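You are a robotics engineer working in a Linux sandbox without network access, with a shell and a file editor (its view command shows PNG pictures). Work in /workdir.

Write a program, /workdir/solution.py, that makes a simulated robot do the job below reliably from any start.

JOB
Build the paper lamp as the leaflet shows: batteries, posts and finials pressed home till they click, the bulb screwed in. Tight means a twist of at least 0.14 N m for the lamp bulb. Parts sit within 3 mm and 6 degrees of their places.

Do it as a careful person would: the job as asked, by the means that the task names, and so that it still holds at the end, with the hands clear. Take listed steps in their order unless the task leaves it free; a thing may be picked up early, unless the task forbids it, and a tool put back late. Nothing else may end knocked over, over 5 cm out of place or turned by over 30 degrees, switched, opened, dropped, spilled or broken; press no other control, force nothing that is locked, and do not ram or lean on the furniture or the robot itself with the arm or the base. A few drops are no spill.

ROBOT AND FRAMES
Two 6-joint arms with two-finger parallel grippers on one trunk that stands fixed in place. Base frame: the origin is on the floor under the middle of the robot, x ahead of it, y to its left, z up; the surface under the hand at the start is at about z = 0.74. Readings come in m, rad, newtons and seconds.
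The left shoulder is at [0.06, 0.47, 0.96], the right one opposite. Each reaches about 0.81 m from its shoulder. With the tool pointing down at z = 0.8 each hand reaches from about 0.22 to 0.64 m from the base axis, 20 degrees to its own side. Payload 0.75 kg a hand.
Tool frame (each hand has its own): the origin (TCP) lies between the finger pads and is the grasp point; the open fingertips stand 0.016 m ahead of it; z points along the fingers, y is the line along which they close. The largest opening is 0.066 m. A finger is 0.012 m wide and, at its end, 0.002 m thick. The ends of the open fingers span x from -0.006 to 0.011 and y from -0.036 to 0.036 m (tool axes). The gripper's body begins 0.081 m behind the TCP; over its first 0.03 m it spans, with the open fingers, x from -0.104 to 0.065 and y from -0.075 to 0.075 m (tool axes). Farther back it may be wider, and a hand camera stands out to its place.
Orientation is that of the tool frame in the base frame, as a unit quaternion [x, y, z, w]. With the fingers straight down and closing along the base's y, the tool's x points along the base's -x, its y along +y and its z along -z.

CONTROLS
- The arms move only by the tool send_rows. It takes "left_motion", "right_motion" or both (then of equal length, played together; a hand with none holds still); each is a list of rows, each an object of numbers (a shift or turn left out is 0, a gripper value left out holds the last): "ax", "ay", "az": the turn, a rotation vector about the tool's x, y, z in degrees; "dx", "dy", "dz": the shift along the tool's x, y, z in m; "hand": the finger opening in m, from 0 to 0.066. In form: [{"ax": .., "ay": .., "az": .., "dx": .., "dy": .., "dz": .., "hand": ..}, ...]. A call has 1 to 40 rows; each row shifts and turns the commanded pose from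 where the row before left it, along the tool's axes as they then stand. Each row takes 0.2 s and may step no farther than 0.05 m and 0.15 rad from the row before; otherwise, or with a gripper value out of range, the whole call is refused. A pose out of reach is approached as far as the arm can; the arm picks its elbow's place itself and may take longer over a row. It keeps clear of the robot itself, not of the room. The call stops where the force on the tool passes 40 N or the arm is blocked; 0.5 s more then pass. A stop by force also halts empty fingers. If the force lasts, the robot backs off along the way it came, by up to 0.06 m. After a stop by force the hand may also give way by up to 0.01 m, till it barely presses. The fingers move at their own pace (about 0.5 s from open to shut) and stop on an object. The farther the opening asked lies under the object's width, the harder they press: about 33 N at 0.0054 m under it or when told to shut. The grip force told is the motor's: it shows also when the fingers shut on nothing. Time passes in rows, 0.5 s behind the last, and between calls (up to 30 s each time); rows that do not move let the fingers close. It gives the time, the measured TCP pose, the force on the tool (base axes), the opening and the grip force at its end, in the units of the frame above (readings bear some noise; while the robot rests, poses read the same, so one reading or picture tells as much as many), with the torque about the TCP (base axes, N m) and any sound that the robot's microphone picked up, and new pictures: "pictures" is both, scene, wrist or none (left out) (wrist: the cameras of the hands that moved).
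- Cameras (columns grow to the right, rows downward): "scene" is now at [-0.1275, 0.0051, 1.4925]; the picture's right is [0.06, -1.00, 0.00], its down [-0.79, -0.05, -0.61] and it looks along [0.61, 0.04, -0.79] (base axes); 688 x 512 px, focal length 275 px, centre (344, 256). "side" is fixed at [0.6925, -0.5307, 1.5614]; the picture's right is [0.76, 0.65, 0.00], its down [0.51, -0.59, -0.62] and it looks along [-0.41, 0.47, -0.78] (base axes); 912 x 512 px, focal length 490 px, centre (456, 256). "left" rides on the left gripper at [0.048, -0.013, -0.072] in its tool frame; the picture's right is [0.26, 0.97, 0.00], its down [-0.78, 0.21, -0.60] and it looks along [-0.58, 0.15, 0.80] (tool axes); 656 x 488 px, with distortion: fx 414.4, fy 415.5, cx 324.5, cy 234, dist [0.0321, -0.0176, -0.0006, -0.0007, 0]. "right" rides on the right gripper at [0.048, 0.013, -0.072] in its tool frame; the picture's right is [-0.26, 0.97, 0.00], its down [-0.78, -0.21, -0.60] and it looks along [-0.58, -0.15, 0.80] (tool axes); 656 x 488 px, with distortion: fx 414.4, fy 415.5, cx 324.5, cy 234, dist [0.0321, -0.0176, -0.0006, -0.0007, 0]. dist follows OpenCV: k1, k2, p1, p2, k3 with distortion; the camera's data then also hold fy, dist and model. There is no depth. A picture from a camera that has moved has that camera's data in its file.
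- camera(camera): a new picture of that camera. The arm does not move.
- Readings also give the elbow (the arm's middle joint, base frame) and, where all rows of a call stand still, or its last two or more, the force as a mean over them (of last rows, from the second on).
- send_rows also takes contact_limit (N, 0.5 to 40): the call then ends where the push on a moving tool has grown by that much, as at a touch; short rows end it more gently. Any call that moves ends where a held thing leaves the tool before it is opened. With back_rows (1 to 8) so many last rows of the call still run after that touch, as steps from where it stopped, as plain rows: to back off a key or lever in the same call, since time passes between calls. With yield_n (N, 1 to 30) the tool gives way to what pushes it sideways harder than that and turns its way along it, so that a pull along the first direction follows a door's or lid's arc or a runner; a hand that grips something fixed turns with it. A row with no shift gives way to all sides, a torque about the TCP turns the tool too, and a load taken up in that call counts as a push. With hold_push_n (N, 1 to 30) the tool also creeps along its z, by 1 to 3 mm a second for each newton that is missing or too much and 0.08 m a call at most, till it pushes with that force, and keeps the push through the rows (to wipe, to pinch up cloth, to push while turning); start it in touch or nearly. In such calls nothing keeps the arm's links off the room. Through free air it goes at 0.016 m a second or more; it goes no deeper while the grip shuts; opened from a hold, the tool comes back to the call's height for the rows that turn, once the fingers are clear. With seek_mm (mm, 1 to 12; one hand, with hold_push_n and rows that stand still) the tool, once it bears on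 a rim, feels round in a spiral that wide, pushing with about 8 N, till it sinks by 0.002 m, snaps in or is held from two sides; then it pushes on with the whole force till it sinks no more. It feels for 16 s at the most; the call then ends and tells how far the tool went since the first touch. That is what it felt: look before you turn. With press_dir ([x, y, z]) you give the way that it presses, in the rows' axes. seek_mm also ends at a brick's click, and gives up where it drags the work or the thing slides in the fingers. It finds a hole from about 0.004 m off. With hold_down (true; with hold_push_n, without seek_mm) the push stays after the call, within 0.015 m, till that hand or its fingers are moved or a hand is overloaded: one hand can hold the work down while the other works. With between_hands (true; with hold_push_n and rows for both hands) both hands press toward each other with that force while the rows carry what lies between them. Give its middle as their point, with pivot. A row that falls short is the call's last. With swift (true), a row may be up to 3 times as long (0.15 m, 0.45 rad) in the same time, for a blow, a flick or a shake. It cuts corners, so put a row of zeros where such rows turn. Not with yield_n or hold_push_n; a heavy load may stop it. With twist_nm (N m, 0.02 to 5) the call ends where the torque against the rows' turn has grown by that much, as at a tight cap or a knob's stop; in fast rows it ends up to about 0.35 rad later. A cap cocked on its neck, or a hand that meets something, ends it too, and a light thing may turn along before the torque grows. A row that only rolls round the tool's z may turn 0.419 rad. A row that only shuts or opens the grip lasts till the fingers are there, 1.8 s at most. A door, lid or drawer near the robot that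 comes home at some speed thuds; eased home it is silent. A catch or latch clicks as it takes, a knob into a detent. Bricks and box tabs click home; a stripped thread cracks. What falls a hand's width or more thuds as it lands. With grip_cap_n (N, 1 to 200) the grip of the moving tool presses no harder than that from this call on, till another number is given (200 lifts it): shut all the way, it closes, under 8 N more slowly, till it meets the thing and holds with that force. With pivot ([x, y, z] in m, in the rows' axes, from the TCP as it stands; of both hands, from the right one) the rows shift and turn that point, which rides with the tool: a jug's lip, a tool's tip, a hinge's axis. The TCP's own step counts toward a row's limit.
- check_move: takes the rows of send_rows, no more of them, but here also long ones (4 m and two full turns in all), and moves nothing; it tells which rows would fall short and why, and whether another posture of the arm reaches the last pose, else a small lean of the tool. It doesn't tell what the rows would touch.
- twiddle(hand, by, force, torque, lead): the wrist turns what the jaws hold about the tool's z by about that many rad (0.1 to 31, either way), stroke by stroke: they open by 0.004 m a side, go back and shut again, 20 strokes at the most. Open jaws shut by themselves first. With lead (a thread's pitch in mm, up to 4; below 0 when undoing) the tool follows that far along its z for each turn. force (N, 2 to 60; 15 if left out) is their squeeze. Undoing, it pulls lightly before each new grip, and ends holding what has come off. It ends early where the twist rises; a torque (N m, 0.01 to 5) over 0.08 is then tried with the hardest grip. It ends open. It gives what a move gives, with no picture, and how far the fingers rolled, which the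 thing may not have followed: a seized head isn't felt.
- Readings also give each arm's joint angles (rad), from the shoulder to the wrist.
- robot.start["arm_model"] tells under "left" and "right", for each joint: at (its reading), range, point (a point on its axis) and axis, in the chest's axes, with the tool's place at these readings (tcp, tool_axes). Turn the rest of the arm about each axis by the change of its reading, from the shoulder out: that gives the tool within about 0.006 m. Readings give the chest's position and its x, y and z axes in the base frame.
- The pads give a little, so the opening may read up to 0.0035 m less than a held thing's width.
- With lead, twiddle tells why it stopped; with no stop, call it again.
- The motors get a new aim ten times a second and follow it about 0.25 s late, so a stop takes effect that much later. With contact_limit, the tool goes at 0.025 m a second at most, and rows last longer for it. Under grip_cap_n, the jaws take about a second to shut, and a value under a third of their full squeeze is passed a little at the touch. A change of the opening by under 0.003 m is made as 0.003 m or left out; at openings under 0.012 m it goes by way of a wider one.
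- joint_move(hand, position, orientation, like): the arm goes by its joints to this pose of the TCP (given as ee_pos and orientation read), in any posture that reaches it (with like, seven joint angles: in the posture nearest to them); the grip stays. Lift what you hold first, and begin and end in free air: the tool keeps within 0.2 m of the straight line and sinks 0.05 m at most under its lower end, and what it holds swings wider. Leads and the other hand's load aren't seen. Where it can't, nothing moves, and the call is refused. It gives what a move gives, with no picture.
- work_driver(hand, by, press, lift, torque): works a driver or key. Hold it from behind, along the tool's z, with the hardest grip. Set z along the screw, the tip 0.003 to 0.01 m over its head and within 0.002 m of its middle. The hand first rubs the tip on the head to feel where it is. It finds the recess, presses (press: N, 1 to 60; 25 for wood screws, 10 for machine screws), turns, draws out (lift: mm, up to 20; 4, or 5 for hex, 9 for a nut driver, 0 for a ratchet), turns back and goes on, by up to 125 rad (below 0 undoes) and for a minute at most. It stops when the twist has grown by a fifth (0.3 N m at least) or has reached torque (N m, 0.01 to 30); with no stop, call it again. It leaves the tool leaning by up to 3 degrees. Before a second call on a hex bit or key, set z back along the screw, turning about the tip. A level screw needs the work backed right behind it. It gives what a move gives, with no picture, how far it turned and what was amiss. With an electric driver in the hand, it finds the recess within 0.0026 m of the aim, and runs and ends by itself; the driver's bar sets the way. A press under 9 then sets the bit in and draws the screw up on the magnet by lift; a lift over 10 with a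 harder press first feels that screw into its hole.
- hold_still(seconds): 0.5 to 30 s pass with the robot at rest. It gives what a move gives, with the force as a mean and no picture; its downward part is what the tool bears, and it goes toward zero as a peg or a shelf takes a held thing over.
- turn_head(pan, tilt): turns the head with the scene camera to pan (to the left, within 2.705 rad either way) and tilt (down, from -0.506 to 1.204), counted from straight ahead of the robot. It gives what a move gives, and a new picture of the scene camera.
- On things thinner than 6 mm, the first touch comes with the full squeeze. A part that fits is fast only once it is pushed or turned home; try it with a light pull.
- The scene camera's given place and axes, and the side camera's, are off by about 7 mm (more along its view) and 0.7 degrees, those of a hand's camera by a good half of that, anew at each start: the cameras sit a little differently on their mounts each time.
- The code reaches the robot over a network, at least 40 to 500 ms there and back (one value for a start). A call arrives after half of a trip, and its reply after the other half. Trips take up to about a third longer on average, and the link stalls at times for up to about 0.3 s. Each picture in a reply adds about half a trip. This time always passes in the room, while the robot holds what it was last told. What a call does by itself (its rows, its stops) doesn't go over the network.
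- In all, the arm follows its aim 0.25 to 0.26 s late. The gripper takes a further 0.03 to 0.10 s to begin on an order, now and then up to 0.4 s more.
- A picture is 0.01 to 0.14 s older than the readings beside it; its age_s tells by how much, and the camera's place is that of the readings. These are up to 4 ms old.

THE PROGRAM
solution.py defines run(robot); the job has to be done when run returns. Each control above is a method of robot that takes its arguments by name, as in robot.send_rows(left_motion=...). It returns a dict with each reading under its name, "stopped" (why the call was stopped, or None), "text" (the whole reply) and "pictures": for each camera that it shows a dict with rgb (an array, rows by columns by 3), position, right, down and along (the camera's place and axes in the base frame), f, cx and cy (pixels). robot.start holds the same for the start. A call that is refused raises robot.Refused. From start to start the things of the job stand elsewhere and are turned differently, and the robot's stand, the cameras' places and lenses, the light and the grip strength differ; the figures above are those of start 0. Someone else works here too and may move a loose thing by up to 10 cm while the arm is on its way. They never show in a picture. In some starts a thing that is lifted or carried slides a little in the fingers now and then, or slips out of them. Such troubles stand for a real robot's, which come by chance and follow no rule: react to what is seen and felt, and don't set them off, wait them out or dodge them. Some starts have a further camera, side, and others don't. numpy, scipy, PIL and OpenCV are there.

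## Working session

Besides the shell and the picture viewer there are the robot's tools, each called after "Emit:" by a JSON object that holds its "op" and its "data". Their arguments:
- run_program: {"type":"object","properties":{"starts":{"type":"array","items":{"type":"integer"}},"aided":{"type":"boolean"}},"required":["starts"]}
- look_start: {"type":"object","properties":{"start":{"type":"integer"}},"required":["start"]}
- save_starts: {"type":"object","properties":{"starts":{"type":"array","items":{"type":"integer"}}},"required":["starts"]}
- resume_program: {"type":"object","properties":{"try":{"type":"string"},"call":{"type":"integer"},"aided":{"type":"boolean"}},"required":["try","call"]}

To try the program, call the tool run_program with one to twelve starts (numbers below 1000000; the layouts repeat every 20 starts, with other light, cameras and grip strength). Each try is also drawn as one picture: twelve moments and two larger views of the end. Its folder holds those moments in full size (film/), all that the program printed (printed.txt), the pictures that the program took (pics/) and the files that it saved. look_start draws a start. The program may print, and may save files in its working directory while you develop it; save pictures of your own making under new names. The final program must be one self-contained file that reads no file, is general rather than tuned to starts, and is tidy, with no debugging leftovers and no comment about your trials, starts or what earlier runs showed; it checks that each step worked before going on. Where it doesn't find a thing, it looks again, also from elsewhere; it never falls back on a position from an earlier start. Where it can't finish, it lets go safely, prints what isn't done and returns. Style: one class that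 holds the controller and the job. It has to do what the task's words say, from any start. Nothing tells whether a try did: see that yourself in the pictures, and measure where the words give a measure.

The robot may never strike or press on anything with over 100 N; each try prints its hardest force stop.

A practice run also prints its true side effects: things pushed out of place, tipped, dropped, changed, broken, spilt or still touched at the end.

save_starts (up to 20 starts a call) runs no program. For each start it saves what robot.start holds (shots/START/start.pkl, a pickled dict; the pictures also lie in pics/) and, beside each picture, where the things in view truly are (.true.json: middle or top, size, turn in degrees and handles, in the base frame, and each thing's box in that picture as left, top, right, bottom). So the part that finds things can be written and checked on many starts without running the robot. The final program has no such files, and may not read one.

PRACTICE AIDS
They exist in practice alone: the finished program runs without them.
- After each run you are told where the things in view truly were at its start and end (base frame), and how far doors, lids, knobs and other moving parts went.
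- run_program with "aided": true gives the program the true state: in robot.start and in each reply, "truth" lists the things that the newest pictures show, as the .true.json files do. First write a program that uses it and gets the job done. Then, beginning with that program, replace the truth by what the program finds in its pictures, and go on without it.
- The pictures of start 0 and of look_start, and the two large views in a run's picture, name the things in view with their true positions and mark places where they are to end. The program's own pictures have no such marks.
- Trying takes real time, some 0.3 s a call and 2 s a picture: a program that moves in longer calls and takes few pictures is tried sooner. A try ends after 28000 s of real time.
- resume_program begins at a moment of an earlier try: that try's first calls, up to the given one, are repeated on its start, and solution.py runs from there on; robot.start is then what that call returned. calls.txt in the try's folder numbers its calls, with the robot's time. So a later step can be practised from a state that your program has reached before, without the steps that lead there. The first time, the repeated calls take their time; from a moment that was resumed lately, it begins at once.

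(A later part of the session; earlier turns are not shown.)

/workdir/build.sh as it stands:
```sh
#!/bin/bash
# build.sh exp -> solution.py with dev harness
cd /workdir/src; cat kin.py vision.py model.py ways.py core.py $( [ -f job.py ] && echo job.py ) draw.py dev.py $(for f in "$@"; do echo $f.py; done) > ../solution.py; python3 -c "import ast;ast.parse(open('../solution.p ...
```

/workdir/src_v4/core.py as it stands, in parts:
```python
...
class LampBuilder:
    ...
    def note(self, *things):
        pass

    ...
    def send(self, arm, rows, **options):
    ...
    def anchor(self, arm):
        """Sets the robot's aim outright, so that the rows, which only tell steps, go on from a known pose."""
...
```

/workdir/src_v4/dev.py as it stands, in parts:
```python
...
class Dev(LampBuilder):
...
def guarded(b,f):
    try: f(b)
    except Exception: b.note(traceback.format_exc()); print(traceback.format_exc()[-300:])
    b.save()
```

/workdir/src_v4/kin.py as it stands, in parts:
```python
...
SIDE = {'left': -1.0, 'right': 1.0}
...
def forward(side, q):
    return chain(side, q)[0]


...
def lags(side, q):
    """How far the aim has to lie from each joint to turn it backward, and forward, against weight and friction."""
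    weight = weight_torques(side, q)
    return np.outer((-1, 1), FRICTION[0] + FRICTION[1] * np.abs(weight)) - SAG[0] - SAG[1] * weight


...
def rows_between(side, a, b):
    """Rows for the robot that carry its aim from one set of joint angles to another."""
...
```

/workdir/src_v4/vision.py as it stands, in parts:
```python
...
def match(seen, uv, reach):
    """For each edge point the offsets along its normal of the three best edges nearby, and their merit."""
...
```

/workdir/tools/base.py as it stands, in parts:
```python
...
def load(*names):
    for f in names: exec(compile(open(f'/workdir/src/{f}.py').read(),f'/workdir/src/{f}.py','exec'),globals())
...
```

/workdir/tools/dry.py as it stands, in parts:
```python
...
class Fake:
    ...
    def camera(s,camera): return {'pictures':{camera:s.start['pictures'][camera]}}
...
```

```bash
cd /workdir; grep -il "crack" runs/*/dev.txt; cat tools/threads.py; for d in runs/020_start* runs/017_start*; do echo -n "$d: "; awk '/TAKE|AGAIN/{k=$4} /RETRY/{printf "%s ", k}' $d/dev.txt; echo; done; n=$(grep -n "TAKE panel" runs/020_start148/dev.txt | sed -n 3p | cut -d: -f1); sed -n "$n,+95p" runs/020_start148/dev.txt | grep -v CHECK | cut -c1-220
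```

```text
import sys,glob,re,numpy as np,collections
# sequence: hover misfit, descent misfit, outcome
ent=dict(battery=20,bulb=14.5,post=16,frame=24,finial=12,roof=8)
res=collections.defaultdict(list)
for d in sorted(glob.glob(f'/workdir/runs/{sys.argv[1]}_*')):
    ev=[]
    for l in open(d+'/dev.txt'):
        m=re.match(r'\[(\d+) \d+\] misfit (\w+) \[([^\]]*)\] \[([^\]]*)\]',l)
        if m:
            e=('m',int(m[1]),m[2],np.array(m[3].split(),float))
            if not(ev and ev[-1][0]=='m' and ev[-1][1]==e[1]): ev.append(e)
        elif 'STEP put_in' in l or 'RETRY' in l or 'pressed' in l or 'DONE' in l: ev.append((l.split()[2],))
    for i,e in enumerate(ev):
        if e[0] in('STEP','RETRY') and i+3<len(ev) and ev[i+1][0]=='m' and ev[i+2][0]=='m':
            nxt=[x[0] for x in ev[i+3:] if x[0] in('RETRY','DONE','STEP')][:1]
            res[ev[i+1][2]].append((d[-3:],ev[i+1][1],e[0],ev[i+1][3],ev[i+2][3],nxt==['RETRY']))
for k,v in res.items():
    v=[x for x in v if x[2]=='STEP']
    h=np.array([np.hypot(*x[3][:2]) for x in v]); g=np.array([np.hypot(*x[4][:2]) for x in v])
    print(k,len(v),'hover',np.percentile(h,[50,80,95]).round(1),'down',np.percentile(g,[50,80,95]).round(1),'retry',sum(x[5] for x in v))
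    if k in sys.argv[2:]:
        for x in v: print('   ',x[0],x[1],x[3],x[4],'RETRY'*x[5])
runs/020_start140: 
runs/020_start145: 
runs/020_start147: 
runs/020_start148: 
runs/020_start149: post 
runs/020_start151: 
runs/020_start153: battery bulb post post panel panel panel panel panel panel panel panel panel panel finial finial finial finial finial finial finial finial finial finial finial roof 
runs/020_start158: battery 
runs/020_start172: battery 
runs/020_start174: battery battery battery finial finial finial finial finial finial finial finial finial finial 
runs/020_start197: battery battery battery battery battery battery bulb post 
runs/017_start101: panel panel panel panel panel panel 
runs/017_start122: 
runs/017_start123: battery battery battery battery post finial finial finial finial finial finial finial finial finial finial finial finial 
runs/017_start124: battery post 
runs/017_start126: battery post post 
runs/017_start130: finial 
runs/017_start132: battery battery post post post post post finial 
runs/017_start135: panel panel panel panel panel panel panel panel panel panel panel panel panel panel panel panel finial finial finial 
runs/017_start137: battery battery battery battery 
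runs/017_start139: finial finial finial finial finial finial finial finial finial finial finial roof 
[603 1014] TAKE panel [-0.1601 -0.2707  0.    ] right z [-0.7833  0.     -0.6216] at [0.    0.    0.127] put_in 2.517
[606 1028] see 151 r [-0.2, -0.2, -0.1, 1.2, -0.2, -0.5] 0.66/291 panel 0.53/150 [-0.4, -0.2, 0.1, -1.8, -0.1, 0.8]
[608 1030] see 152 r [0.1, -0.1, 0.0, -0.2, 0.1, -0.0] 0.57/224 panel 0.53/119 [-0.3, -0.1, -0.1, -1.1, 0.0, -0.2]
[609 1031] at part right [0.3779 0.4057 0.9473]
[610 1032] closed 0.0032
[611 1034] lift 0.0175 [ 0.7956  0.0174 16.7673] [-3.7, -3.0, -7.7]
[612 1036] lift 0.035 [ 0.565   0.0127 33.7419] [-2.7, -1.9, -8.9]
[613 1036] see 153 r [0.0, -0.0, 0.0, 0.1, 0.1, -0.2] 0.44/188 panel 0.38/87 [2.9, 0.9, -1.0, 3.8, -13.3, 7.2]
[613 1036] rival 0.3795 87.6 0.4591 88.72 [ 2.3 -0.9  0.7 -3.7  9.9 -7.3]
[613 1036] rival 0.3795 87.6 0.4597 88.74 [ 2.3 -0.9  0.7 -3.7 10.3 -7.4]
[613 1036] STEP put_in right 0.9952 0
[620 1059] see 154 l [0.7, -0.2, 0.3, 1.3, -0.7, 0.3] r [0.2, -0.1, -0.1, 0.1, 0.0, -0.1] 0.79/1108 panel 0.59/323 [-1.6, 0.0, 0.8, 2.1, 12.7, -1.8]
[620 1059] rival 0.59 323.9 0.549 320.9 [ 0.1 -0.   1.9 -2.2  0.3  1.8]
[620 1059] base share 0.4539 24.47
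[620 1059] misfit panel [ -4.6  -0.3 184.8] [ 6. 14.  2.]
[623 1061] see 155 l [0.3, -0.0, 0.1, 0.1, -0.1, -0.3] r [0.2, -0.1, 0.0, 0.1, 0.0, -0.1] 0.78/1180 panel 0.61/386 [-0.2, -0.1, -0.0, -1.3, 0.6, -0.3]
[623 1061] rival 0.6127 386.7 0.6154 385.7 [ 0.1  0.1 -0.   1.  -0.7  0.2]
[623 1061] misfit panel [  0.   -1.8 167. ] [-7. -3.  2.]
[623 1061] misfit panel [  0.   -1.8 167. ] [-7. -3.  2.]
[626 1063] see 156 l [0.2, 0.0, 0.0, 0.1, -0.2, -0.2] r [0.2, 0.0, 0.1, -0.0, -0.0, 0.0] 0.77/1179 panel 0.58/378 [-0.0, -0.1, -0.0, -1.3, 0.2, -0.3]
[626 1063] rival 0.5833 378.2 0.5867 376.9 [ 0.1  0.1 -0.   0.9 -0.4  0.3]
[626 1063] misfit panel [ -0.4  -0.1 167.8] [-3.  1.  8.]
[629 1067] see 157 l [0.0, 0.0, 0.1, -0.1, -0.0, 0.1] r [-0.1, -0.1, -0.1, 0.2, 0.2, -0.1] 0.78/1192 panel 0.65/415 [0.1, 0.1, 0.0, 0.9, -0.7, -0.4]
[629 1067] rival 0.6454 415.2 0.6429 414.9 [ 0.  -0.1 -0.  -0.4  0.   0.2]
[629 1067] misfit panel [  0.8  -3.4 148.9] [-8. -3.  5.]
[629 1067] misfit panel [  0.8  -3.4 148.9] [-8. -3.  5.]
[629 1067] misfit panel [  0.8  -3.4 148.9] [-8. -3.  5.]
[629 1067] misfit panel [  0.8  -3.4 148.9] [-8. -3.  5.]
[632 1070] see 158 l [0.1, 0.0, 0.1, 0.0, -0.1, 0.1] r [0.1, -0.0, -0.0, -0.1, 0.1, -0.0] 0.75/1142 panel 0.60/403 [-0.1, 0.0, 0.0, -0.0, 0.5, -0.0]
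[632 1070] rival 0.6014 403.1 0.6032 403.2 [ 0.1 -0.  -0.  -0.1 -0.2  0. ]
[632 1070] misfit panel [ -0.9  -3.2 142.1] [-11.   2.   1.]
[632 1070] misfit panel [ -0.9  -3.2 142.1] [-11.   2.   1.]
[635 1072] see 159 l [0.1, 0.0, 0.0, 0.0, -0.2, 0.1] r [0.0, -0.1, -0.0, 0.0, 0.0, -0.2] 0.76/1163 panel 0.64/406 [-0.1, 0.0, 0.0, 0.3, 0.4, 0.2]
[635 1072] rival 0.637 406.2 0.6401 406.2 [ 0.  -0.  -0.  -0.   0.2 -0.1]
[635 1072] misfit panel [ -1.5   0.9 142.2] [4. 2. 3.]
[638 1076] see 160 l [0.1, 0.0, 0.0, 0.0, -0.1, 0.1] r [0.1, -0.1, -0.0, 0.1, 0.1, 0.0] 0.77/1137 panel 0.61/386 [0.1, 0.1, -0.0, 0.7, -0.1, -0.5]
[638 1076] rival 0.6133 386.8 0.6068 386.9 [ 0.  -0.  -0.  -0.3 -0.   0. ]
[638 1076] misfit panel [ -0.2  -2.3 134.8] [-16.   8.   2.]
[639 1078] pressed 5 [1.1, 3.0, 10.8] [0.09, -0.25, 0.29] False
[642 1079] see 161 l [0.0, -0.0, -0.1, 0.0, -0.4, 0.1] r [0.1, -0.0, 0.0, 0.1, -0.1, -0.1] 0.77/1095 panel 0.63/384 [-3.7, 0.2, 0.1, 1.5, 29.9, 0.3]
[642 1079] rival 0.6308 384.6 0.6271 384.8 [-0.1 -0.1  0.  -0.7  0.9 -0.1]
[642 1079] misfit panel [ -0.6  -1.9 133.3] [-7. 38. 11.]
[643 1082] pressed 9 [-1.9, 3.2, 15.2] [-0.03, -0.36, 0.33] False
[646 1083] see 162 l [0.0, -0.1, -0.0, -0.0, -0.2, -0.0] r [-0.0, -0.0, -0.1, -0.0, 0.0, -0.1] 0.72/1057 panel 0.48/372 [-8.5, 0.1, 0.4, 1.0, 68.1, -0.5]
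[646 1083] rival 0.4765 372.7 0.4839 378.4 [-0.1 -0.   3.4 -0.4  0.5 -0.4]
[646 1083] misfit panel [ -1.5  -3.1 130.1] [ 3. 99. 26.]
[646 1083] misfit panel [ -1.5  -3.1 130.1] [ 3. 99. 26.]
[649 1086] see 163 l [-0.0, 0.1, -0.1, -0.5, -0.0, -0.1] r [0.1, -0.0, -0.1, 0.0, -0.1, -0.0] 0.55/1040 panel 0.13/397 [0.9, 0.1, 1.5, 0.6, -9.2, 1.0]
[649 1086] rival 0.1272 397.3 0.3182 374.8 [-14.3   0.1   5.9   0.1 125.4  -1.3]
[649 1086] rival 0.1272 397.3 0.2947 380.5 [-15.6   0.    5.3   0.1 139.8  -1.9]
[649 1086] rival 0.1272 397.3 0.1023 406.4 [ -6.7  -0.3 -26.4   0.3 188.4  -2.3]
[649 1086] rival 0.1272 397.3 0.1915 397.9 [-17.7  -0.    5.8  -0.2 112.6  -1.3]
[649 1086] rival 0.1272 397.3 0.1142 249.8 [ 101.6   -0.5   24.6   -4.4 -742.7    4.6]
[649 1086] rival 0.1272 397.3 0.1832 331.7 [-135.6    1.2   78.1    5.2 1166.3   -9.4]
[649 1086] rival 0.1272 397.3 0.2936 223.4 [  125.6     0.    104.1    -7.8 -1456.3    10. ]
[649 1086] rival 0.1272 397.3 0.1993 201.5 [-130.     1.7  137.3    7.2 1550.4  -12.3]
[649 1086] misfit panel [  9.1 -10.9 127.9] [-29.  26.  44.]
[649 1086] misfit panel [  9.1 -10.9 127.9] [-29.  26.  44.]
[649 1086] misfit panel [  9.1 -10.9 127.9] [-29.  26.  44.]
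[654 1092] see 164 l [0.1, -0.0, 0.1, 0.2, 0.0, 0.1] r [0.2, 0.1, -0.0, -0.3, -0.2, -0.4] 0.53/1138 panel 0.11/470 [-1.8, -0.2, 1.2, 19.2, 5.9, 15.2]
[654 1092] rival 0.1116 470.3 0.233 149.3 [  -4.1   11.4 -127.6   10.7  -12.   -63.1]
[656 1101] see 165 r [0.6, -0.4, -0.3, 0.1, 0.2, -0.5] 0.65/1045 panel 0.16/44 [-0.0, 0.0, 0.8, -2.4, -1.7, 1.2]
[658 1104] see 166 l [0.4, -0.3, 0.1, 1.1, 0.1, -0.3] 0.73/1094 panel 0.21/128 [-0.8, 0.1, -5.8, 8.9, -13.6, 5.8]
[661 1120] see 167 r [0.5, -0.5, 0.3, 0.3, 1.0, 1.3] 0.69/1097 panel 0.04/44 [0.1, 0.4, -2.1, -17.7, 1.5, 1.3]
[663 1125] see 168 r [0.1, -0.1, 0.0, -0.6, 0.5, 1.0] 0.62/803 panel 0.23/148 [-0.8, -0.1, 0.2, 7.6, -21.5, 0.9]
[665 1130] see 169 l [0.3, -0.0, -0.0, 0.4, 0.2, 0.4] 0.66/767 panel 0.02/160 [-0.2, -0.1, 0.0, 5.8, -7.5, -4.3]
[667 1132] see 170 r [0.3, -0.2, 0.0, 0.1, 0.4, -0.0] 0.64/869 panel 0.06/185 [-0.2, 0.3, -0.1, -13.4, -7.1, -4.4]
[667 1132] SETBACK a panel is not in sight
[669 1134] see 171 r [0.2, 0.1, 0.2, -0.6, -0.2, 0.4] 0.72/1072 panel 0.18/117 [0.7, 0.3, -1.3, -7.3, 20.2, 1.7]
[672 1145] see 172 r [0.2, -0.4, 0.2, 0.3, 0.0, 0.8] 0.73/1362 panel 0.12/52 [0.1, 0.4, -1.5, -16.7, 2.9, 2.6]
[674 1147] see 173 r [0.1, -0.1, 0.3, -0.3, 0.5, 0.6] 0.75/1019 panel 0.04/64 [0.1, -0.1, 8.7, 8.6, 5.3, 2.4]
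[676 1150] see 174 r [-0.0, -0.2, 0.0, 0.3, -0.3, 0.7] 0.61/706 panel 0.15/192 [0.9, 0.9, -0.2, -35.6, 30.8, -17.0]
[678 1152] see 175 r [0.1, -0.2, 0.1, -0.2, -1.1, 0.9] 0.63/1057 panel 0.12/171 [-0.0, 0.3, -0.3, -17.9, -8.5, -9.3]
[681 1161] see 176 r [0.3, -0.3, -0.2, 0.4, 0.2, 0.0] 0.57/672 panel 0.05/149 [-0.2, -0.3, -0.0, 16.0, -4.5, -2.4]
[681 1161] SETBACK a panel is not in sight
[683 1166] see 177 r [0.1, -0.3, -0.2, 0.1, -0.3, -0.1] 0.75/1070 panel 0.27/120 [0.6, -0.0, 3.8, 7.1, 21.3, 5.0]
[685 1168] see 178 r [-0.0, -0.3, 0.2, 0.1, 0.0, 0.8] 0.70/1006 panel 0.08/80 [0.1, 0.2, -1.4, -10.5, 9.3, 2.3]
[687 1174] see 179 l [-0.0, 0.3, -0.3, -0.5, -1.0, -1.5] 0.76/1210 panel 0.12/82 [0.2, -0.7, 3.6, 27.8, 1.9, 2.1]
[690 1185] see 180 r [0.3, -0.2, -0.1, -0.2, 0.0, -0.4] 0.68/814 panel 0.07/131 [0.1, 0.5, 0.1, -24.0, 2.4, 6.2]
[692 1189] see 181 r [-0.1, -0.0, 0.1, 0.1, -0.9, 0.3] 0.60/957 panel 0.11/213 [-0.2, 0.1, -0.2, -4.6, -15.7, -9.8]
[694 1191] see 182 r [-0.3, -0.0, -0.0, 0.3, -0.1, 0.4] 0.64/822 panel 0.25/169 [-1.1, -0.8, 0.8, 42.7, -40.3, -4.3]
[694 1191] SETBACK a panel is not in sight
[696 1194] see 183 r [0.1, -0.1, 0.1, -0.1, -0.2, 0.1] 0.70/1078 panel 0.03/82 [0.1, -0.3, 4.8, 15.8, 5.9, 2.2]
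[698 1198] see 184 r [0.3, -0.1, -0.0, -0.4, -0.3, -1.0] 0.76/1114 panel 0.30/118 [-0.9, 0.1, 6.1, 11.7, -18.0, -8.9]
[700 1201] see 185 r [0.1, 0.0, -0.2, -1.0, -0.3, 0.2] 0.77/1143 panel 0.12/66 [-0.1, 1.0, -4.1, -52.6, -6.6, -6.4]
[702 1207] see 186 r [0.3, -0.2, -0.2, -0.1, 0.2, 0.3] 0.66/734 panel 0.09/141 [-0.2, -0.6, -0.1, 18.6, -5.6, -6.4]
[704 1213] see 187 r [0.0, -0.0, 0.1, -0.6, -0.0, 0.2] 0.59/909 panel 0.08/194 [-0.6, -0.1, -0.3, -2.0, -23.7, -3.5]
[706 1218] see 188 l [0.2, -0.2, 0.1, 0.5, 1.8, -0.3] 0.61/1147 panel 0.06/202 [-0.1, -0.0, 0.0, -2.9, -6.2, 1.6]
[706 1218] SETBACK a panel is not in sight
[708 1222] see 189 l [0.2, -0.2, 0.0, -0.3, -0.4, 0.4] 0.75/1001 panel 0.25/119 [0.6, -0.2, -1.5, 13.9, 9.5, 0.0]
```

```bash
cd /workdir; grep -n "TAKE panel\|TAKE finial\|STEP\|SETBACK\|DONE\|RETRY\|AGAIN" runs/020_start153/dev.txt | awk '/TAKE panel/{f=1} f' | cut -c1-170 | uniq -c -f2
```

```text
      1 466:[516 872] TAKE panel [-0.1596 -0.1507 -0.0007] right z [ 0.8415  0.     -0.5403] at [0.    0.    0.127] put_in 2.84
      1 476:[528 905] STEP put_in right 1.221 0
      3 506:[552 946] RETRY
      1 585:[620 1010] DONE panel
      1 587:[620 1010] TAKE panel [-0.1599 -0.3306 -0.    ] right z [-0.4794  0.     -0.8776] at [ 0.028 -0.     0.127] pass_over -0.1125
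      1 597:[631 1040] STEP pass_over right -1.543 
      1 617:[649 1071] STEP put_in left 2.04 0
      1 661:[688 1120] DONE panel
      1 663:[688 1120] TAKE panel [-0.1602 -0.2705 -0.0001] right z [-0.7833  0.     -0.6216] at [0.    0.    0.127] put_in 2.508
      1 674:[700 1145] STEP put_in right 1.087 0
      3 707:[728 1187] RETRY
      1 766:[776 1234] DONE panel
      1 768:[776 1234] TAKE panel [-0.1599 -0.2102 -0.0004] right z [-0.5646  0.     -0.8253] at [0.    0.    0.127] put_in 3.595
      1 778:[786 1259] STEP put_in right 1.673 0
      4 808:[809 1290] RETRY
      1 899:[884 1374] DONE panel
      1 911:[894 1394] STEP put_in left 2.115 0
      1 938:[916 1424] DONE frame
      1 940:[916 1424] TAKE finial [-0.0265 -0.3476  0.0004] right z [ 0.      0.7833 -0.6216] at [0.     0.0008 0.0109] put_in 3.457
      1 953:[927 1452] STEP put_in right 1.433 0
      1 976:[950 1484] DONE finial
      1 978:[950 1484] TAKE finial [ 0.0457 -0.2703  0.0005] right z [ 0.4152 -0.2397 -0.8776] at [ 0.0004 -0.0002  0.0106] put_in 3.82
      1 988:[960 1505] STEP put_in right 1.716 0
      1 1013:[984 1535] DONE finial
      1 1015:[984 1535] TAKE finial [-0.109  -0.3956  0.0002] right z [-0.3587  0.6212 -0.6967] at [-0.0004  0.0006  0.0108] put_in 3.783
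      1 1026:[996 1557] STEP put_in right 1.72 0
      4 1043:[1010 1579] RETRY
      1 1128:[1079 1644] DONE finial
      1 1130:[1079 1644] TAKE finial [-0.1499 -0.3998  0.001 ] right z [-0.5454 -0.1461 -0.8253] at [-0.0005 -0.0001  0.0107] put_in 3.833
      1 1141:[1089 1665] STEP put_in right 1.736 0
      5 1158:[1103 1690] RETRY
      1 1221:[1151 1733] SETBACK the finial does not go in
      1 1224:[1151 1733] STEP put_in right -2.244 0
      2 1241:[1168 1772] RETRY
      1 1287:[1205 1805] DONE finial
      1 1298:[1217 1831] STEP put_in right 2.106 0
      1 1312:[1228 1852] RETRY
      1 1340:[1249 1871] DONE roof
```

```bash
cd /workdir; f(){ sed -n "$2,$3p" runs/$1/dev.txt | grep -v "CHECK\|rival\| see " | uniq | cut -c1-200; }; f 020_start153 476 585; echo; f 020_start153 1141 1224
```

```text
[528 905] STEP put_in right 1.221 0
[534 928] base share 0.8918 78.81
[534 928] misfit panel [  6.   -3.5 189.6] [ -8. -34.  -2.]
[537 931] misfit panel [  4.   -0.2 171.4] [-2. -9. -2.]
[540 933] misfit panel [  1.6  -2.1 168.6] [-2. -4. -5.]
[543 938] misfit panel [  1.3  -1.9 147.7] [-2. -2. -2.]
[546 940] misfit panel [  1.   -1.5 142.4] [-1. -1. -0.]
[549 942] misfit panel [  0.8  -1.6 142.7] [-2. -1. -1.]
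[552 946] misfit panel [  2.9  -4.3 134.9] [ -3. -11. -17.]
[552 946] RETRY
[555 948] misfit panel [  3.9  -4.9 138.7] [ -8.  -7. -21.]
[558 950] misfit panel [  1.6  -1.9 143.6] [-6. -1. -3.]
[561 952] misfit panel [  1.6  -0.9 143.6] [-4. -2. -1.]
[564 956] misfit panel [  2.6  -5.6 134.2] [  3. -14. -17.]
[564 956] RETRY
[567 958] misfit panel [  5.7  -6.6 148.9] [ -5. -20. -19.]
[570 961] misfit panel [  2.8  -3.2 145. ] [-8. -5. -4.]
[573 963] misfit panel [  2.   -2.7 144.3] [-8. -4. -3.]
[576 967] misfit panel [  2.3  -5.1 134.4] [  1.  -9. -15.]
[576 967] RETRY
[579 969] misfit panel [  6.6  -5.9 154.4] [-10. -19. -13.]
[582 972] misfit panel [  2.3  -3.4 143.5] [-4. -3. -7.]
[585 974] misfit panel [  1.8  -3.2 143.8] [-3. -2. -8.]
[588 978] misfit panel [  1.9  -1.7 131.5] [  2. -11.  -6.]
[589 981] pressed 5 [-18.1, -11.2, -2.4] [0.28, -0.31, -0.25] False
[592 982] misfit panel [ -1.2   0.5 113.5] [ 3. 18.  5.]
[595 986] misfit panel [ 0.8 -1.4 82.5] [-3. -0. -3.]
[598 989] misfit panel [ 0.8 -2.1 53.8] [-6.  1. -3.]
[601 993] misfit panel [ 1.1 -1.9 27.6] [-4. -1. -4.]
[604 996] misfit panel [ 0.2 -2.2  4.3] [-7.  6. -5.]
[607 998] misfit panel [ 0.9 -1.7  4.6] [-3.  2. -6.]
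[608 1001] pressed 4 [6.2, 3.6, 8.6] [-0.41, 0.29, 0.35] False
[611 1002] misfit panel [ 0.2 -1.6  4.4] [-4.  4. -9.]
[612 1005] pressed 8 [3.6, 1.2, 14.7] [-0.47, 0.44, 0.48] False
[615 1005] misfit panel [-0.5 -1.9  4. ] [ -6.  10. -12.]
[620 1010] misfit panel [-0.2 -1.9 -0.6] [-9.  3.  5.]
[620 1010] DONE panel

[1089 1665] STEP put_in right 1.736 0
[1094 1682] base share 0.4151 34.74
[1094 1682] misfit finial [-0.9  3.3 34.4] [-1.  8. -3.]
[1097 1684] misfit finial [-1.9  0.2 20.4] [ 1.  3. -0.]
[1100 1686] misfit finial [-1.6  0.9 19.9] [ 1.  3. -2.]
[1103 1690] misfit finial [-4.2  1.2 10.7] [-3.  9. -5.]
[1103 1690] RETRY
[1106 1692] misfit finial [-4.7  2.9 16.6] [  6. -10.  -8.]
[1109 1695] misfit finial [-2.4  1.2 19.1] [  1.  -7. -12.]
[1112 1697] misfit finial [-2.9  1.1 21.6] [  4.   8. -12.]
[1115 1701] misfit finial [-3.8  2.  10.8] [  1.  14. -19.]
[1115 1701] RETRY
[1118 1703] misfit finial [-5.3  2.3 16.7] [  0.  12. -18.]
[1121 1706] misfit finial [-1.6  2.3 20.1] [  4.  -2. -19.]
[1124 1708] misfit finial [-3.   1.6 22.3] [  1.  11. -22.]
[1127 1712] misfit finial [-2.2  3.2 11. ] [  7.  15. -26.]
[1127 1712] RETRY
[1130 1714] misfit finial [-3.1  4.6 18. ] [ 11.  15. -31.]
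[1133 1716] misfit finial [-1.5 -0.2 20.6] [  4.   5. -36.]
[1136 1720] misfit finial [-4.3  1.7 10.8] [  2.  11. -40.]
[1136 1720] RETRY
[1139 1722] misfit finial [-5.5  2.8 16.1] [  5.   4. -40.]
[1142 1725] misfit finial [-1.8  0.8 19.6] [  2.   6. -41.]
[1145 1727] misfit finial [-0.2  0.9 19. ] [  4.  -1. -38.]
[1148 1730] misfit finial [-4.3  1.2 10.9] [ 10.  17. -39.]
[1148 1730] RETRY
[1151 1733] SETBACK the finial does not go in
[1151 1733] misfit finial [-7.5  0.9 16.8] [ 10.  27. -41.]
[1151 1733] STEP put_in right -2.244 0
```

```bash
cd /workdir; cat tools/pulls.py; cat > tools/lagshow.py <<'E'
import sys,pickle,numpy as np
exec(open('/workdir/src/kin.py').read())
np.set_printoptions(precision=1,suppress=True,linewidth=250,floatmode='fixed')
class U(pickle.Unpickler):
    pass
log=pickle.load(open(f'/workdir/runs/{sys.argv[1]}/log.pkl','rb')); a,b=int(sys.argv[2]),int(sys.argv[3])
f=lambda v:' '.join(f'{x*1e3:5.1f}' for x in v)
for e in log:
    if 'n' in e and a<=e['n']<=b and (len(sys.argv)<5 or e['h'][0]==sys.argv[4]):
        s=SIDE[e['h']]; p=e['play']
        if p is None: print(e['n'],e['h'][0],'plain',len(e['rows']),'moved',f(e['q']-e['q0'])); continue
        lo,hi=lags(s,e['q'])
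        print(e['n'],e['h'][0],'F' if p['free'] else '-',len(e['rows']),'want',f(np.clip(p['path'][-1]-e['q0'],-.99,.99)),'| miss',f(e['q']-p['path'][-1]),'| lag',f(e['aim0']-e['q']),'| mm',f((forward(s,e['q'])-forward(s,p['path'][-1]))[:3,3]), e['r']['stopped'] or '')
        last=e
s=SIDE[last['h']]; print('q',np.round(last['q'],2).tolist(),'model',*map(f,lags(s,last['q'])),'learnt',*map(f,last['play']['learnt']),sep='\n')
E
python3 tools/lagshow.py 020_start153 528 592 r; python3 tools/lagshow.py 020_start153 1089 1151 r
```

```text
exec(open('/workdir/tools/load.py').read())
run,a,b=sys.argv[1],int(sys.argv[2]),int(sys.argv[3])
for e in pickle.load(open(f'/workdir/runs/{run}/log.pkl','rb')):
    if 'rows' in e and a<=e['n']<=b:
        side=SIDE[e['h']]; q=e['q']; r=e['r']
        F=np.array(r[e['h']+'_force']); M=np.array(r[e['h']+'_wrist_torque']); J=jacobian(side,q); tau=J.T@np.r_[F,M]
        print(e['n'],e['h'][0],len(e['rows']),'q',q.round(2),'dq',((q-e['q0'])*1e3).round(0),'aim-q',((e['aim0']-q)*1e3).round(0),'tau',tau.round(2),'z %.1f'%(e['T'][2,3]*1e3),'w',r[e['h']+'_grip_width'],'STOP' if r['stopped'] else '')
        if e['play'] is not None and len(sys.argv)>4: print('      learnt',(e['play']['learnt']*1e3).round(0).tolist(),'Jz',J[2].round(2))
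530 r F 71 want -710.9 397.1 -990.0 990.0 -85.4 990.0 | miss  -0.0   6.2 -15.0  -3.5   4.3   3.8 | lag   4.4 -15.4  23.2  11.3 -15.0  -9.6 | mm   1.0   0.6   1.6 
531 r plain 1 moved   0.1  -0.3 -12.6  -6.8   7.6  10.0
535 r F 6 want   4.0  -6.0  69.3   0.6 -23.5 -28.0 | miss   1.6  -1.7  -7.9  -1.7   1.5   4.9 | lag   2.8 -58.1  24.3  10.7 -14.5 -12.8 | mm  -0.6   0.8   4.2 
538 r F 3 want  -3.5  -6.2  23.5   3.7  -2.4 -12.4 | miss  -1.6  -2.0   0.9  -0.3  -2.5   2.9 | lag  -1.8 -56.7  18.7  10.0 -11.3 -13.6 | mm   0.9  -1.0   1.2 
541 r - 13 want   0.2 -10.0  87.2  42.0 -49.4 -68.8 | miss  -2.5  -0.2   2.3   2.0   0.4  -2.5 | lag  -0.2 -57.2  15.6   7.6 -12.3  -9.2 | mm   0.7  -1.2  -0.7 
544 r F 3 want   0.2  -7.0  30.2  14.1 -13.5 -21.2 | miss  -2.5   0.7   1.2   2.9   2.1  -3.8 | lag   0.2 -58.1  16.4   6.7 -13.9  -7.6 | mm   0.6  -1.0  -0.8 
547 r F 2 want   0.4  -6.0  11.2   2.2  -2.2  -3.1 | miss  -2.8   0.5   0.8   2.1   2.6  -2.9 | lag   0.6 -58.3  15.9   5.8 -15.6  -6.2 | mm   0.7  -1.2  -0.7 
550 r - 12 want   0.7  -1.7  63.9  40.0 -41.0 -59.1 | miss  -2.7  -4.3 -16.5  -7.9  -2.4  24.3 | lag   6.9  -6.7  32.2  14.6 -11.6 -31.6 | mm   3.3  -1.1   9.3 
553 r - 2 want  -0.1  -0.8 -15.5 -11.0  11.2  16.1 | miss   2.5  -2.5   9.0  -8.9  -5.6   1.8 | lag   1.8  -7.9  -9.3   9.8  -0.1  -1.0 | mm  -0.7  -0.2  -2.8 
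556 r F 3 want  -4.5  -6.1  -4.6   3.9  33.4  -3.9 | miss  -0.0  -0.7   0.4  -5.2  -1.4   2.2 | lag  -2.5 -57.2  -1.0  12.0  -4.2  -9.4 | mm   0.4  -0.5  -0.1 
559 r F 2 want  -2.2  -4.3  12.2   9.3   1.7  -8.1 | miss  -0.1  -2.9   3.9  -0.2  -0.7  -3.1 | lag  -2.4 -54.6  11.2  10.1  -5.8  -5.4 | mm  -0.4  -0.4   0.3 
562 r - 12 want  -1.5   0.3  62.7  41.3 -38.5 -59.6 | miss  -9.1  -3.4 -11.5  14.0  -4.2   5.2 | lag   6.4  -5.9  24.0  -4.2  -8.7 -11.8 | mm   5.1  -2.9   9.1 
565 r - 2 want  -0.1  -1.0 -17.5 -12.8  12.4  18.8 | miss   1.1  -2.8 -16.4 -12.8   7.8  16.5 | lag   3.0 -53.3  13.5  16.0 -12.3 -15.2 | mm  -0.2   0.4   6.9 
568 r F 3 want   1.3 -10.3  29.0   1.6  12.6 -16.9 | miss  -0.3   2.9  -7.7  -3.5  -1.0   3.1 | lag   4.6 -58.8  20.0  11.6  -3.5  -9.7 | mm   1.4   0.1   1.1 
571 r F 2 want  -1.6  -8.0  21.2   9.1   1.0  -9.5 | miss  -0.8   1.6  -6.2  -5.8   0.7   5.5 | lag  -1.5 -59.3  23.0  15.5  -5.6 -13.9 | mm   1.2  -0.4   0.9 
574 r - 13 want   0.3   1.8  61.8  43.1 -35.2 -58.7 | miss  -8.5  -5.1 -12.1   8.8  -1.1   5.6 | lag   6.3  -6.1  31.2   4.0 -11.0 -16.9 | mm   4.5  -3.0   9.7 
577 r - 2 want  -0.1  -1.1 -16.7 -12.6  11.8  18.3 | miss   2.3  -4.1 -28.3 -15.1  14.0  20.3 | lag   1.8 -54.5  30.6  20.5 -17.8 -22.5 | mm  -0.9   1.4  12.2 
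580 r F 4 want  -1.4 -11.1  49.2  15.6  -0.4 -30.5 | miss  -1.4   5.0  -8.9  -5.7  -0.7   8.4 | lag  -0.6 -63.4  27.3  18.1 -11.0 -19.3 | mm   2.2  -0.4  -0.1 
583 r F 2 want  -0.6  -9.4  19.8   9.2   1.8 -12.0 | miss  -1.4   2.9  -7.2  -7.4  -1.9   9.9 | lag   0.2 -64.2  26.8  23.0 -10.9 -25.6 | mm   2.2  -0.7   0.5 
586 r - 13 want   0.1  -5.7  74.5  51.9 -36.9 -75.2 | miss  -5.4  -4.6  -4.9  12.4   1.6  -1.4 | lag   4.7  -9.4  24.2   6.5 -13.3 -18.7 | mm   1.8  -1.6   6.4 
589 r - 6 want   0.0   0.0   0.0   0.0   0.0   0.0 | miss   0.7  15.2  12.0 -15.2   9.3  -1.2 | lag   1.9 -14.5  17.3  14.0 -10.5 -13.3 | mm  -1.6  -0.7 -17.6 
590 r plain 1 moved   2.4   0.7   0.0  -5.0  -0.2   2.0
q
[0.57, 0.65, 1.02, 0.92, 0.79, 2.06]
model
 -2.6 -52.8 -13.1   0.8  -7.0  -1.5
  2.6  -6.1  -0.1   6.4   0.0   1.5
learnt
  2.0  -9.9  19.0   9.3  -4.7 -18.6
  3.2  -8.0  19.5  12.5  -3.3 -10.4
1090 r F 28 want 484.6 -94.5 -545.5 523.5 -340.3 990.0 | miss  -4.2   3.8  -6.6  -1.2   4.2   3.1 | lag  12.9 -11.5  26.0   7.8 -19.8  -5.4 | mm   2.3  -1.0  -0.0 
1091 r plain 1 moved  -0.2  -0.2  -2.4  -1.8   6.0   0.0
1095 r F 5 want   6.3   6.6  38.6   6.2 -37.0 -15.3 | miss  -0.4  -0.5  -1.3   0.3   2.0  -3.0 | lag  11.5  -9.4  21.6   7.0 -20.0  -1.1 | mm   0.0  -0.1   0.6 
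1098 r F 2 want  -2.0  -2.6   8.5   2.5  -1.0  -3.8 | miss  -2.2  -0.0  -0.3  -0.3  -0.1   0.1 | lag   7.1 -53.4  20.5   7.5 -17.9  -2.4 | mm   1.1  -0.8   0.1 
1101 r - 10 want  -0.2   8.7  36.1  15.6 -35.8 -25.8 | miss  -4.1   0.1  -9.6  13.9   2.8  -7.1 | lag  10.5  -9.6  29.9  -6.7 -21.6   4.7 | mm   2.0   1.4   4.5 
1104 r - 2 want  -0.1  -5.6 -12.5  -6.6  15.5  11.3 | miss  -1.8   1.2  -1.3  -9.2   2.9   4.6 | lag   9.8 -54.6   7.5   8.6 -12.4   3.1 | mm   1.2  -1.7  -1.1 
1107 r F 3 want  -4.4 -23.1  34.4  20.0 -10.5 -17.6 | miss   0.0   6.1  -9.5  -7.2   4.8  10.8 | lag   5.9 -59.1  29.8  14.5 -23.5 -13.1 | mm   1.4   0.4  -0.8 
1110 r F 2 want  -2.7 -11.4  22.2  12.9 -11.5 -14.1 | miss  -1.3  -0.4  -3.2   1.4  -1.7  -3.2 | lag   7.1 -56.0  23.5  10.1 -19.7  -5.4 | mm   1.3   0.3   1.7 
1113 r - 11 want  -1.3  11.7  35.6  16.5 -31.8 -27.0 | miss  -3.4  -4.4  -3.8   9.6  -2.3  -0.8 | lag   9.6  -7.1  24.2   0.8 -17.8  -5.7 | mm   2.0   0.6   4.9 
1116 r - 2 want  -0.1  -5.9 -11.9  -7.4  15.0  12.0 | miss  -2.6   1.9   0.7   5.5   1.5  -5.7 | lag   9.8 -58.0   6.5  -3.8 -11.9  10.4 | mm   0.4  -0.5  -1.0 
1119 r F 3 want  -0.0 -16.1  13.6 -11.2  10.7  10.2 | miss  -2.4   2.5  -6.4  -5.7   4.2   2.4 | lag   9.7 -58.1  26.7   7.3 -14.6   2.4 | mm   1.8  -0.8   0.3 
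1122 r F 2 want   0.0  -7.0  16.6  10.0  -6.8  -7.4 | miss  -1.9  -0.5  -4.4   2.7  -1.5  -1.6 | lag   9.2 -56.5  24.7  10.0 -20.2  -5.7 | mm   1.7   0.4   2.3 
1125 r - 12 want  -1.8   9.4  40.7  14.0 -33.2 -28.4 | miss  -2.4  -5.9  -3.2   3.1  -4.9  -3.7 | lag   8.3  -6.0  23.5   7.7 -15.6  -2.4 | mm   2.3   0.2   5.1 
1128 r - 2 want  -0.1  -5.8 -11.4  -7.6  14.5  12.0 | miss  -3.6  -2.2   3.7   0.4  -2.1  -0.3 | lag   9.7 -54.2   3.6   2.9  -9.7   4.6 | mm   1.3  -1.7  -0.0 
1131 r F 3 want   3.5  -7.8   4.2  -7.5  17.9  18.2 | miss   1.0  -4.8   6.0  -2.8  -6.0   5.1 | lag  10.7 -51.3  14.3   6.0  -5.7  -0.7 | mm  -0.3  -0.5   0.5 
1134 r - 10 want  -1.1  15.1  28.4  19.3 -30.7 -27.7 | miss  -3.1  -1.0  -9.2   7.2  -0.6  -1.6 | lag   8.3  -8.5  26.1   4.5 -17.0  -6.4 | mm   2.7   1.1   4.7 
1137 r - 2 want  -0.1  -6.1 -11.7  -8.1  14.9  12.5 | miss  -2.9   2.4   0.5   1.3   1.7  -4.2 | lag   9.3 -55.8   4.2   3.2  -9.8   5.9 | mm   0.8  -1.1  -1.6 
1140 r F 3 want  -2.7 -19.6  20.8   2.7   6.6  -0.1 | miss  -1.6  -0.4   3.7   3.9  -5.6  -5.8 | lag   7.0 -52.6  13.3   7.6  -2.5   7.7 | mm   0.8  -0.4  -0.5 
1143 r F 2 want  -0.6  -2.7   4.4  -2.2   4.4   2.9 | miss  -1.9  -1.4   3.5  -3.8   1.6  -3.7 | lag   8.8 -51.3  11.4   6.4  -6.3   2.7 | mm   0.2  -1.8  -0.9 
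1146 r - 10 want   1.1  11.1  31.8  24.9 -34.3 -30.3 | miss  -1.6  -3.3  -4.6   8.1  -8.7 -10.5 | lag  13.2  -5.2  17.8   2.6  -7.1   2.9 | mm   2.7   1.5   4.8 
1149 r - 2 want  -0.1  -6.1 -11.1  -8.5  14.3  12.9 | miss   2.1   2.4  -1.8  -3.4  -2.2   5.2 | lag   8.2 -54.4   3.8   7.9  -3.6  -2.9 | mm  -0.0   0.8  -0.8 
q
[0.72, 0.44, 1.42, 0.64, 0.83, 2.09]
model
 -2.6 -47.1 -12.7  -0.1  -6.7  -1.5
  2.6  -4.6   0.3   5.5   0.3   1.5
learnt
  8.7  -4.9  14.7   4.6  -9.2  -6.0
  8.9  -3.9  13.0   5.1  -6.1   0.7
```

```bash
cd /workdir; cat > tools/drift.py <<'E'
import sys,pickle,numpy as np,re
exec(open('/workdir/src/kin.py').read())
f=lambda v:' '.join(f'{x*1e3:5.1f}' for x in v)
for run in sys.argv[1:]:
  log=pickle.load(open(f'/workdir/runs/{run}/log.pkl','rb'))
  calls=[l for l in open(f'/workdir/runs/{run}/calls.txt')]
  jm=[(int(re.match(r'\s*(\d+)',l)[1]),'l' if 'left' in l else 'r') for l in calls if 'joint_move' in l]
  print(run,'anchors',jm)
  for h in ('left','right'):
    rows=[]
    for e in log:
        if e.get('h')==h and 'n' in e and e['play'] is not None and e['play']['free'] and len(e['rows'])<=40 and not e['r']['stopped']:
            s=SIDE[h]; d=(forward(s,e['aim0'])[:3,3]-forward(s,e['q']+lags(s,e['q']).mean(0))[:3,3])
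            rows.append((e['n'],*e['play']['learnt'].mean(0),*d))
    rows=np.array(rows)
    for k in range(0,len(rows),12):
        c=rows[k:k+12]; print('  ',h[0],int(c[0,0]),f(np.median(c[:,1:7],0)),'| mm',f(np.median(c[:,7:],0)))
E
python3 tools/drift.py 020_start153 020_start140; head -5 runs/020_start153/calls.txt
```

```text
020_start153 anchors [(3, 'r'), (5, 'r')]
   l 2   0.9   0.9   1.5   0.2  -0.8   0.9 | mm  -0.3   0.7  -6.2
   l 109   0.2  -0.3   1.3  -0.0  -0.9   1.7 | mm   0.0   2.0  -8.4
   l 195   0.6   1.1  -2.0  -1.9   0.9   2.0 | mm  -1.1   0.7 -11.6
   l 246   1.3  -1.7   2.7  -2.4   0.8   2.2 | mm  -2.5   0.6 -11.6
   l 288   2.3  -3.0   3.0  -3.5   1.4   3.0 | mm  -2.5   0.1 -10.8
   l 374   2.6  -3.2   2.6  -0.2   0.3  -0.3 | mm  -1.4  -0.4   0.3
   l 453   3.3  -5.5   7.2  -0.5   2.2   2.4 | mm  -3.2   1.1   5.8
   l 635   3.1  -6.1   4.2  -1.0   2.3   3.1 | mm  -2.8   0.3  -1.8
   l 886   3.1  -7.4   6.9   1.1   1.6  -0.5 | mm  -4.3  -0.3   1.3
   l 999   2.3  -6.2   3.7   1.2   2.2  -0.9 | mm  -3.3   0.2  -3.9
   r 4  -0.1   0.7   0.2  -0.1  -0.0  -0.6 | mm  -0.6  -1.3  -6.0
   r 60  -0.7   0.3   1.0   1.6  -0.0  -2.3 | mm  -2.3  -2.0 -13.7
   r 143  -0.4  -2.4   3.8   1.1  -0.7  -2.4 | mm  -1.4  -1.5 -12.0
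   r 330  -0.0  -3.9   7.9   2.2  -3.2  -3.4 | mm  -1.3  -2.6  -5.1
   r 522   0.9  -4.9  14.9   2.8  -4.5  -4.3 | mm  -3.2  -2.7   9.1
   r 618   1.9  -4.1  15.1   2.7  -6.9  -3.2 | mm  -4.1  -1.4  -0.2
   r 710   4.0  -4.4  16.7  -2.5  -5.5   6.3 | mm  -2.9   1.4 -12.0
   r 795   6.5  -0.9   8.2  -0.7  -5.4   5.1 | mm  -6.6   1.5   8.3
   r 885   6.3  -2.3  11.2  -1.6  -4.8   3.9 | mm  -4.2   0.5 -10.6
   r 961   5.4  -2.9  13.6  -3.1  -5.2   3.1 | mm  -7.2   0.6   7.1
   r 1017   6.8  -4.9  17.9   0.4  -4.4   2.8 | mm  -8.4  -0.2  10.1
   r 1095   8.5  -5.7  19.4   3.2 -10.6   0.2 | mm  -7.1  -0.4   6.8
   r 1175   7.4  -6.1  16.7   2.4  -3.0   3.0 | mm  -7.0  -0.4   8.0
   r 1251   8.0  -7.3  18.2   1.8  -4.8   3.6 | mm  -6.5  -1.4   0.1
020_start140 anchors [(3, 'r'), (5, 'r'), (285, 'r'), (287, 'r')]
   l 2   0.2   2.4  -1.1   0.4   0.9  -0.6 | mm  -0.8   0.0  -2.5
   l 155   0.1   2.2  -5.3   1.1   3.6  -2.5 | mm  -0.0   0.1 -10.8
   l 208  -0.6   3.3  -6.3  -0.4   3.6  -2.5 | mm  -0.1   0.5 -14.5
   l 249  -0.4   4.7  -5.2  -0.9   1.5   0.6 | mm  -1.0   0.6 -14.2
   l 284  -0.7   2.3  -1.5  -0.8   0.4   1.1 | mm  -0.3   1.7   1.3
   l 367  -2.2   2.1  -2.2  -1.6   0.8  -0.4 | mm   1.2   1.0  -9.2
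   l 456  -3.0   6.2 -10.2  -1.0   6.0   1.4 | mm   1.0   0.2  -5.1
   l 646  -2.9   1.7  -9.5   0.8   5.7   2.2 | mm   0.4   0.7   1.6
   l 816  -3.0   3.6 -10.2   3.9   5.3  -1.1 | mm   0.4   1.1  -2.3
   r 4  -0.6   1.8  -1.6   2.0   0.4  -1.6 | mm  -0.8  -0.6  -4.3
   r 62  -0.4   0.9  -0.9   1.8   0.3  -0.6 | mm  -0.5  -0.7 -12.3
   r 117   1.8   1.3  -0.2   2.0   0.5  -0.5 | mm  -2.9   1.1 -12.3
   r 180  -0.2   2.0  -3.0   3.3   2.2  -3.7 | mm  -2.1  -0.5 -12.3
   r 398  -2.1   1.7  -1.3   0.9  -1.1  -3.1 | mm   1.7  -0.7  -7.1
   r 498  -3.3   1.3   0.3  -1.4  -2.4  -1.0 | mm  -0.5  -1.7   0.8
   r 590  -2.4   2.0  -1.9  -0.6   1.7  -2.4 | mm  -0.4  -1.5 -10.7
   r 704  -2.9  -0.8  -0.1  -0.9   1.1  -1.3 | mm  -1.6  -2.1  -9.0
   r 773  -3.4  -1.3   1.3  -1.0   0.0  -2.4 | mm   0.7  -2.2 -10.5
   r 835  -3.2  -3.2   2.0  -1.4  -2.6  -2.3 | mm  -2.7  -4.8   5.7
1 0.1 s camera
2 4.6 s send_rows
3 5.4 s joint_move
4 7.5 s send_rows
5 8.3 s joint_move
```

```bash
cd /workdir; for d in runs/020_start* runs/017_start*; do echo "$d $(grep joint_move $d/calls.txt | awk '{printf "%s ",$1}')"; done; python3 tools/drift.py 017_start135 020_start158 | cut -c1-60
```

```text
runs/020_start140 3 5 285 287 
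runs/020_start145 3 5 109 112 
runs/020_start147 3 5 
runs/020_start148 3 5 327 329 
runs/020_start149 3 5 117 119 
runs/020_start151 3 5 507 512 
runs/020_start153 3 5 
runs/020_start158 3 5 395 405 
runs/020_start172 3 5 65 70 847 849 
runs/020_start174 3 5 
runs/020_start197 3 5 188 190 281 301 
runs/017_start101 3 5 
runs/017_start122 3 5 287 304 
runs/017_start123 3 5 460 1035 
runs/017_start124 3 5 
runs/017_start126 3 5 
runs/017_start130 3 5 
runs/017_start132 3 5 204 604 880 
runs/017_start135 3 5 
runs/017_start137 3 5 232 
runs/017_start139 3 5 317 840 1097 1124 1211 
017_start135 anchors [(3, 'r'), (5, 'r')]
   l 2   0.0   0.0   0.0   0.0   0.0   0.0 | mm  -1.0   0.4 
   l 163   0.0   0.0   0.0   0.0   0.0   0.0 | mm  -1.9   0.
   l 348   0.0   0.0  -0.1   0.0   0.0   0.0 | mm  -1.0  -0.
   l 409   0.0   0.0  -0.0  -0.0   0.0  -0.0 | mm  -1.3  -0.
   l 851   0.0  -0.0   0.0  -0.0  -0.0   0.0 | mm  -0.8   0.
   l 1014   0.0  -0.0   0.0  -0.0  -0.0   0.0 | mm   0.8   0
   r 4   0.0   0.0   0.0   0.0   0.0   0.0 | mm   0.1   0.4 
   r 53  -0.0   0.0  -0.0   0.0  -0.0   0.0 | mm  -2.1   0.6
   r 109   0.0   0.1  -0.0   0.0   0.0  -0.0 | mm  -2.2   1.
   r 166   0.1  -0.0   0.0   0.0  -0.0   0.0 | mm  -2.8   0.
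   r 202   0.8   0.0  -0.1   0.0  -0.0   0.0 | mm  -2.0   1.
   r 229   0.6   0.7  -1.9  -0.0   1.0   0.7 | mm  -1.4   2.
   r 256   0.2   0.4  -1.5  -0.2   0.0   0.6 | mm  -1.8   1.
   r 290   0.0  -0.0  -0.0  -0.0  -0.0   0.0 | mm  -0.8   2.
   r 423   0.1   0.1  -0.1   0.0   0.3   0.1 | mm  -1.8   3.
   r 514   0.1   0.8  -1.7   0.5   0.9  -0.5 | mm  -0.0   2.
   r 610  -0.0  -0.5   0.7   1.1  -0.1   0.7 | mm  -0.6   4.
   r 759   0.0  -0.5   0.6   0.4  -0.6   0.5 | mm  -3.6   0.
   r 850   0.0  -0.0   0.0   0.0  -0.0  -0.0 | mm  -5.5   1.
   r 918   0.7  -0.4   2.0   0.8  -1.2   0.2 | mm  -4.9   1.
   r 962   0.0  -0.0  -0.0  -0.0   0.0   0.0 | mm  -4.3   3.
   r 1032   0.7  -0.0   0.2   0.3  -0.2   0.0 | mm  -3.9   3
   r 1103   0.1  -0.1   0.0   0.0  -0.0   0.2 | mm  -7.5  -1
020_start158 anchors [(3, 'r'), (5, 'r'), (395, 'r'), (405, 
   l 2  -0.4   1.2   0.4   0.1   0.3  -0.3 | mm  -1.6   0.2 
   l 53  -0.6   0.3  -0.4  -0.2   0.6  -0.0 | mm  -1.7   1.0
   l 226   1.0  -3.2   4.1  -0.5   1.3   0.3 | mm  -2.5   0.
   l 264  -0.2  -3.7   4.9   0.6  -0.1   0.9 | mm  -1.7   1.
   l 306  -2.3  -4.0   6.1   0.6  -1.6  -0.4 | mm  -2.0   1.
   l 394  -1.9  -1.2   4.2  -0.2  -1.4  -1.2 | mm  -1.7   0.
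   l 441  -0.3   0.1   3.5  -0.7  -3.1   0.8 | mm  -0.9  -0.
   l 493  -0.7   0.2   3.8   0.7  -6.0  -2.4 | mm   0.0  -0.
   r 4  -0.5   2.2   0.3   1.4  -0.2  -0.7 | mm  -0.7  -1.1 
   r 69  -0.7  -0.2   1.4   1.4   0.4  -3.5 | mm  -0.4  -0.5
   r 113  -1.5  -0.9   2.8  -0.5  -1.6  -0.6 | mm  -1.1  -2.
   r 164  -2.3  -1.1   3.6   0.7  -1.0  -3.8 | mm  -0.1  -1.
   r 328  -1.2   0.2   0.5   1.6   1.3  -1.5 | mm   0.5  -1.
   r 425  -0.6   1.5   0.4   1.5   0.0   0.8 | mm   2.2  -0.
   r 496  -0.6   4.2  -4.1   1.9   1.9   0.5 | mm  -1.1   0.
```

```bash
cd /workdir; cat > src/exp14.py <<'E'
def exp(b):
    arm=b.right
    home=np.array([0.72,0.0,1.42,0.64,1.2,1.0]); rng=np.random.default_rng(1)
    def raw(q):
        rows=rows_between(arm.side,arm.aim,q); arm.aim=q.copy(); return b.send(arm,rows)
    def probe(tag):
        raw(home+0.06); raw(home); b.note(tag,((arm.joints-home)*1e3).round(1),arm.anchored)
    arm.aim=arm.joints.copy(); b.anchor(arm)
    raw(home); b.anchor(arm); probe('start'); probe('again')
    for k in range(3):
        for _ in range(5): raw(home+rng.uniform(-1,1,6)*[0.2,0.15,0.3,0.8,0.4,1.2])
        probe('big')
    q=arm.joints.copy(); t=b.clock; b.anchor(arm); b.note('anchor moved',((arm.joints-q)*1e3).round(1),b.clock-t); probe('anchored')
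    for k in range(3):
        for _ in range(12): raw(home+rng.normal(0,0.004,6))
        probe('small')
    q=arm.joints.copy(); t=b.clock; b.anchor(arm); b.note('anchor moved',((arm.joints-q)*1e3).round(1),b.clock-t); probe('anchored')
    for k in range(3):
        for _ in range(2):
            d=rng.normal(0,0.03,6); rows=[]; a=arm.aim
            for t in np.r_[np.linspace(0,1,20),np.linspace(1,0,20)]:
                rows+=rows_between(arm.side,a,home+d*t); a=home+d*t
            arm.aim=a; b.send(arm,rows)
        probe('tiny rows')
    q=arm.joints.copy(); t=b.clock; b.anchor(arm); b.note('anchor moved',((arm.joints-q)*1e3).round(1),b.clock-t); probe('anchored')
    for k in range(3):
        for _ in range(4):
            b.send(arm,[{'hand':0.03},{}]); b.send(arm,[{'hand':0.0}],grip_cap_n=20); 
        probe('hand')
    q=arm.joints.copy(); t=b.clock; b.anchor(arm); b.note('anchor moved',((arm.joints-q)*1e3).round(1),b.clock-t); probe('anchored')
    for k in range(2):
        for _ in range(8):
            b.send(b.left,[{'dx':0.002},{'dx':-0.002}]); b.robot.camera(camera='right') if _==0 else None
        probe('other')
def run(robot): guarded(Dev(robot),exp)
E
./build.sh exp14
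```

```text
(no output)
```

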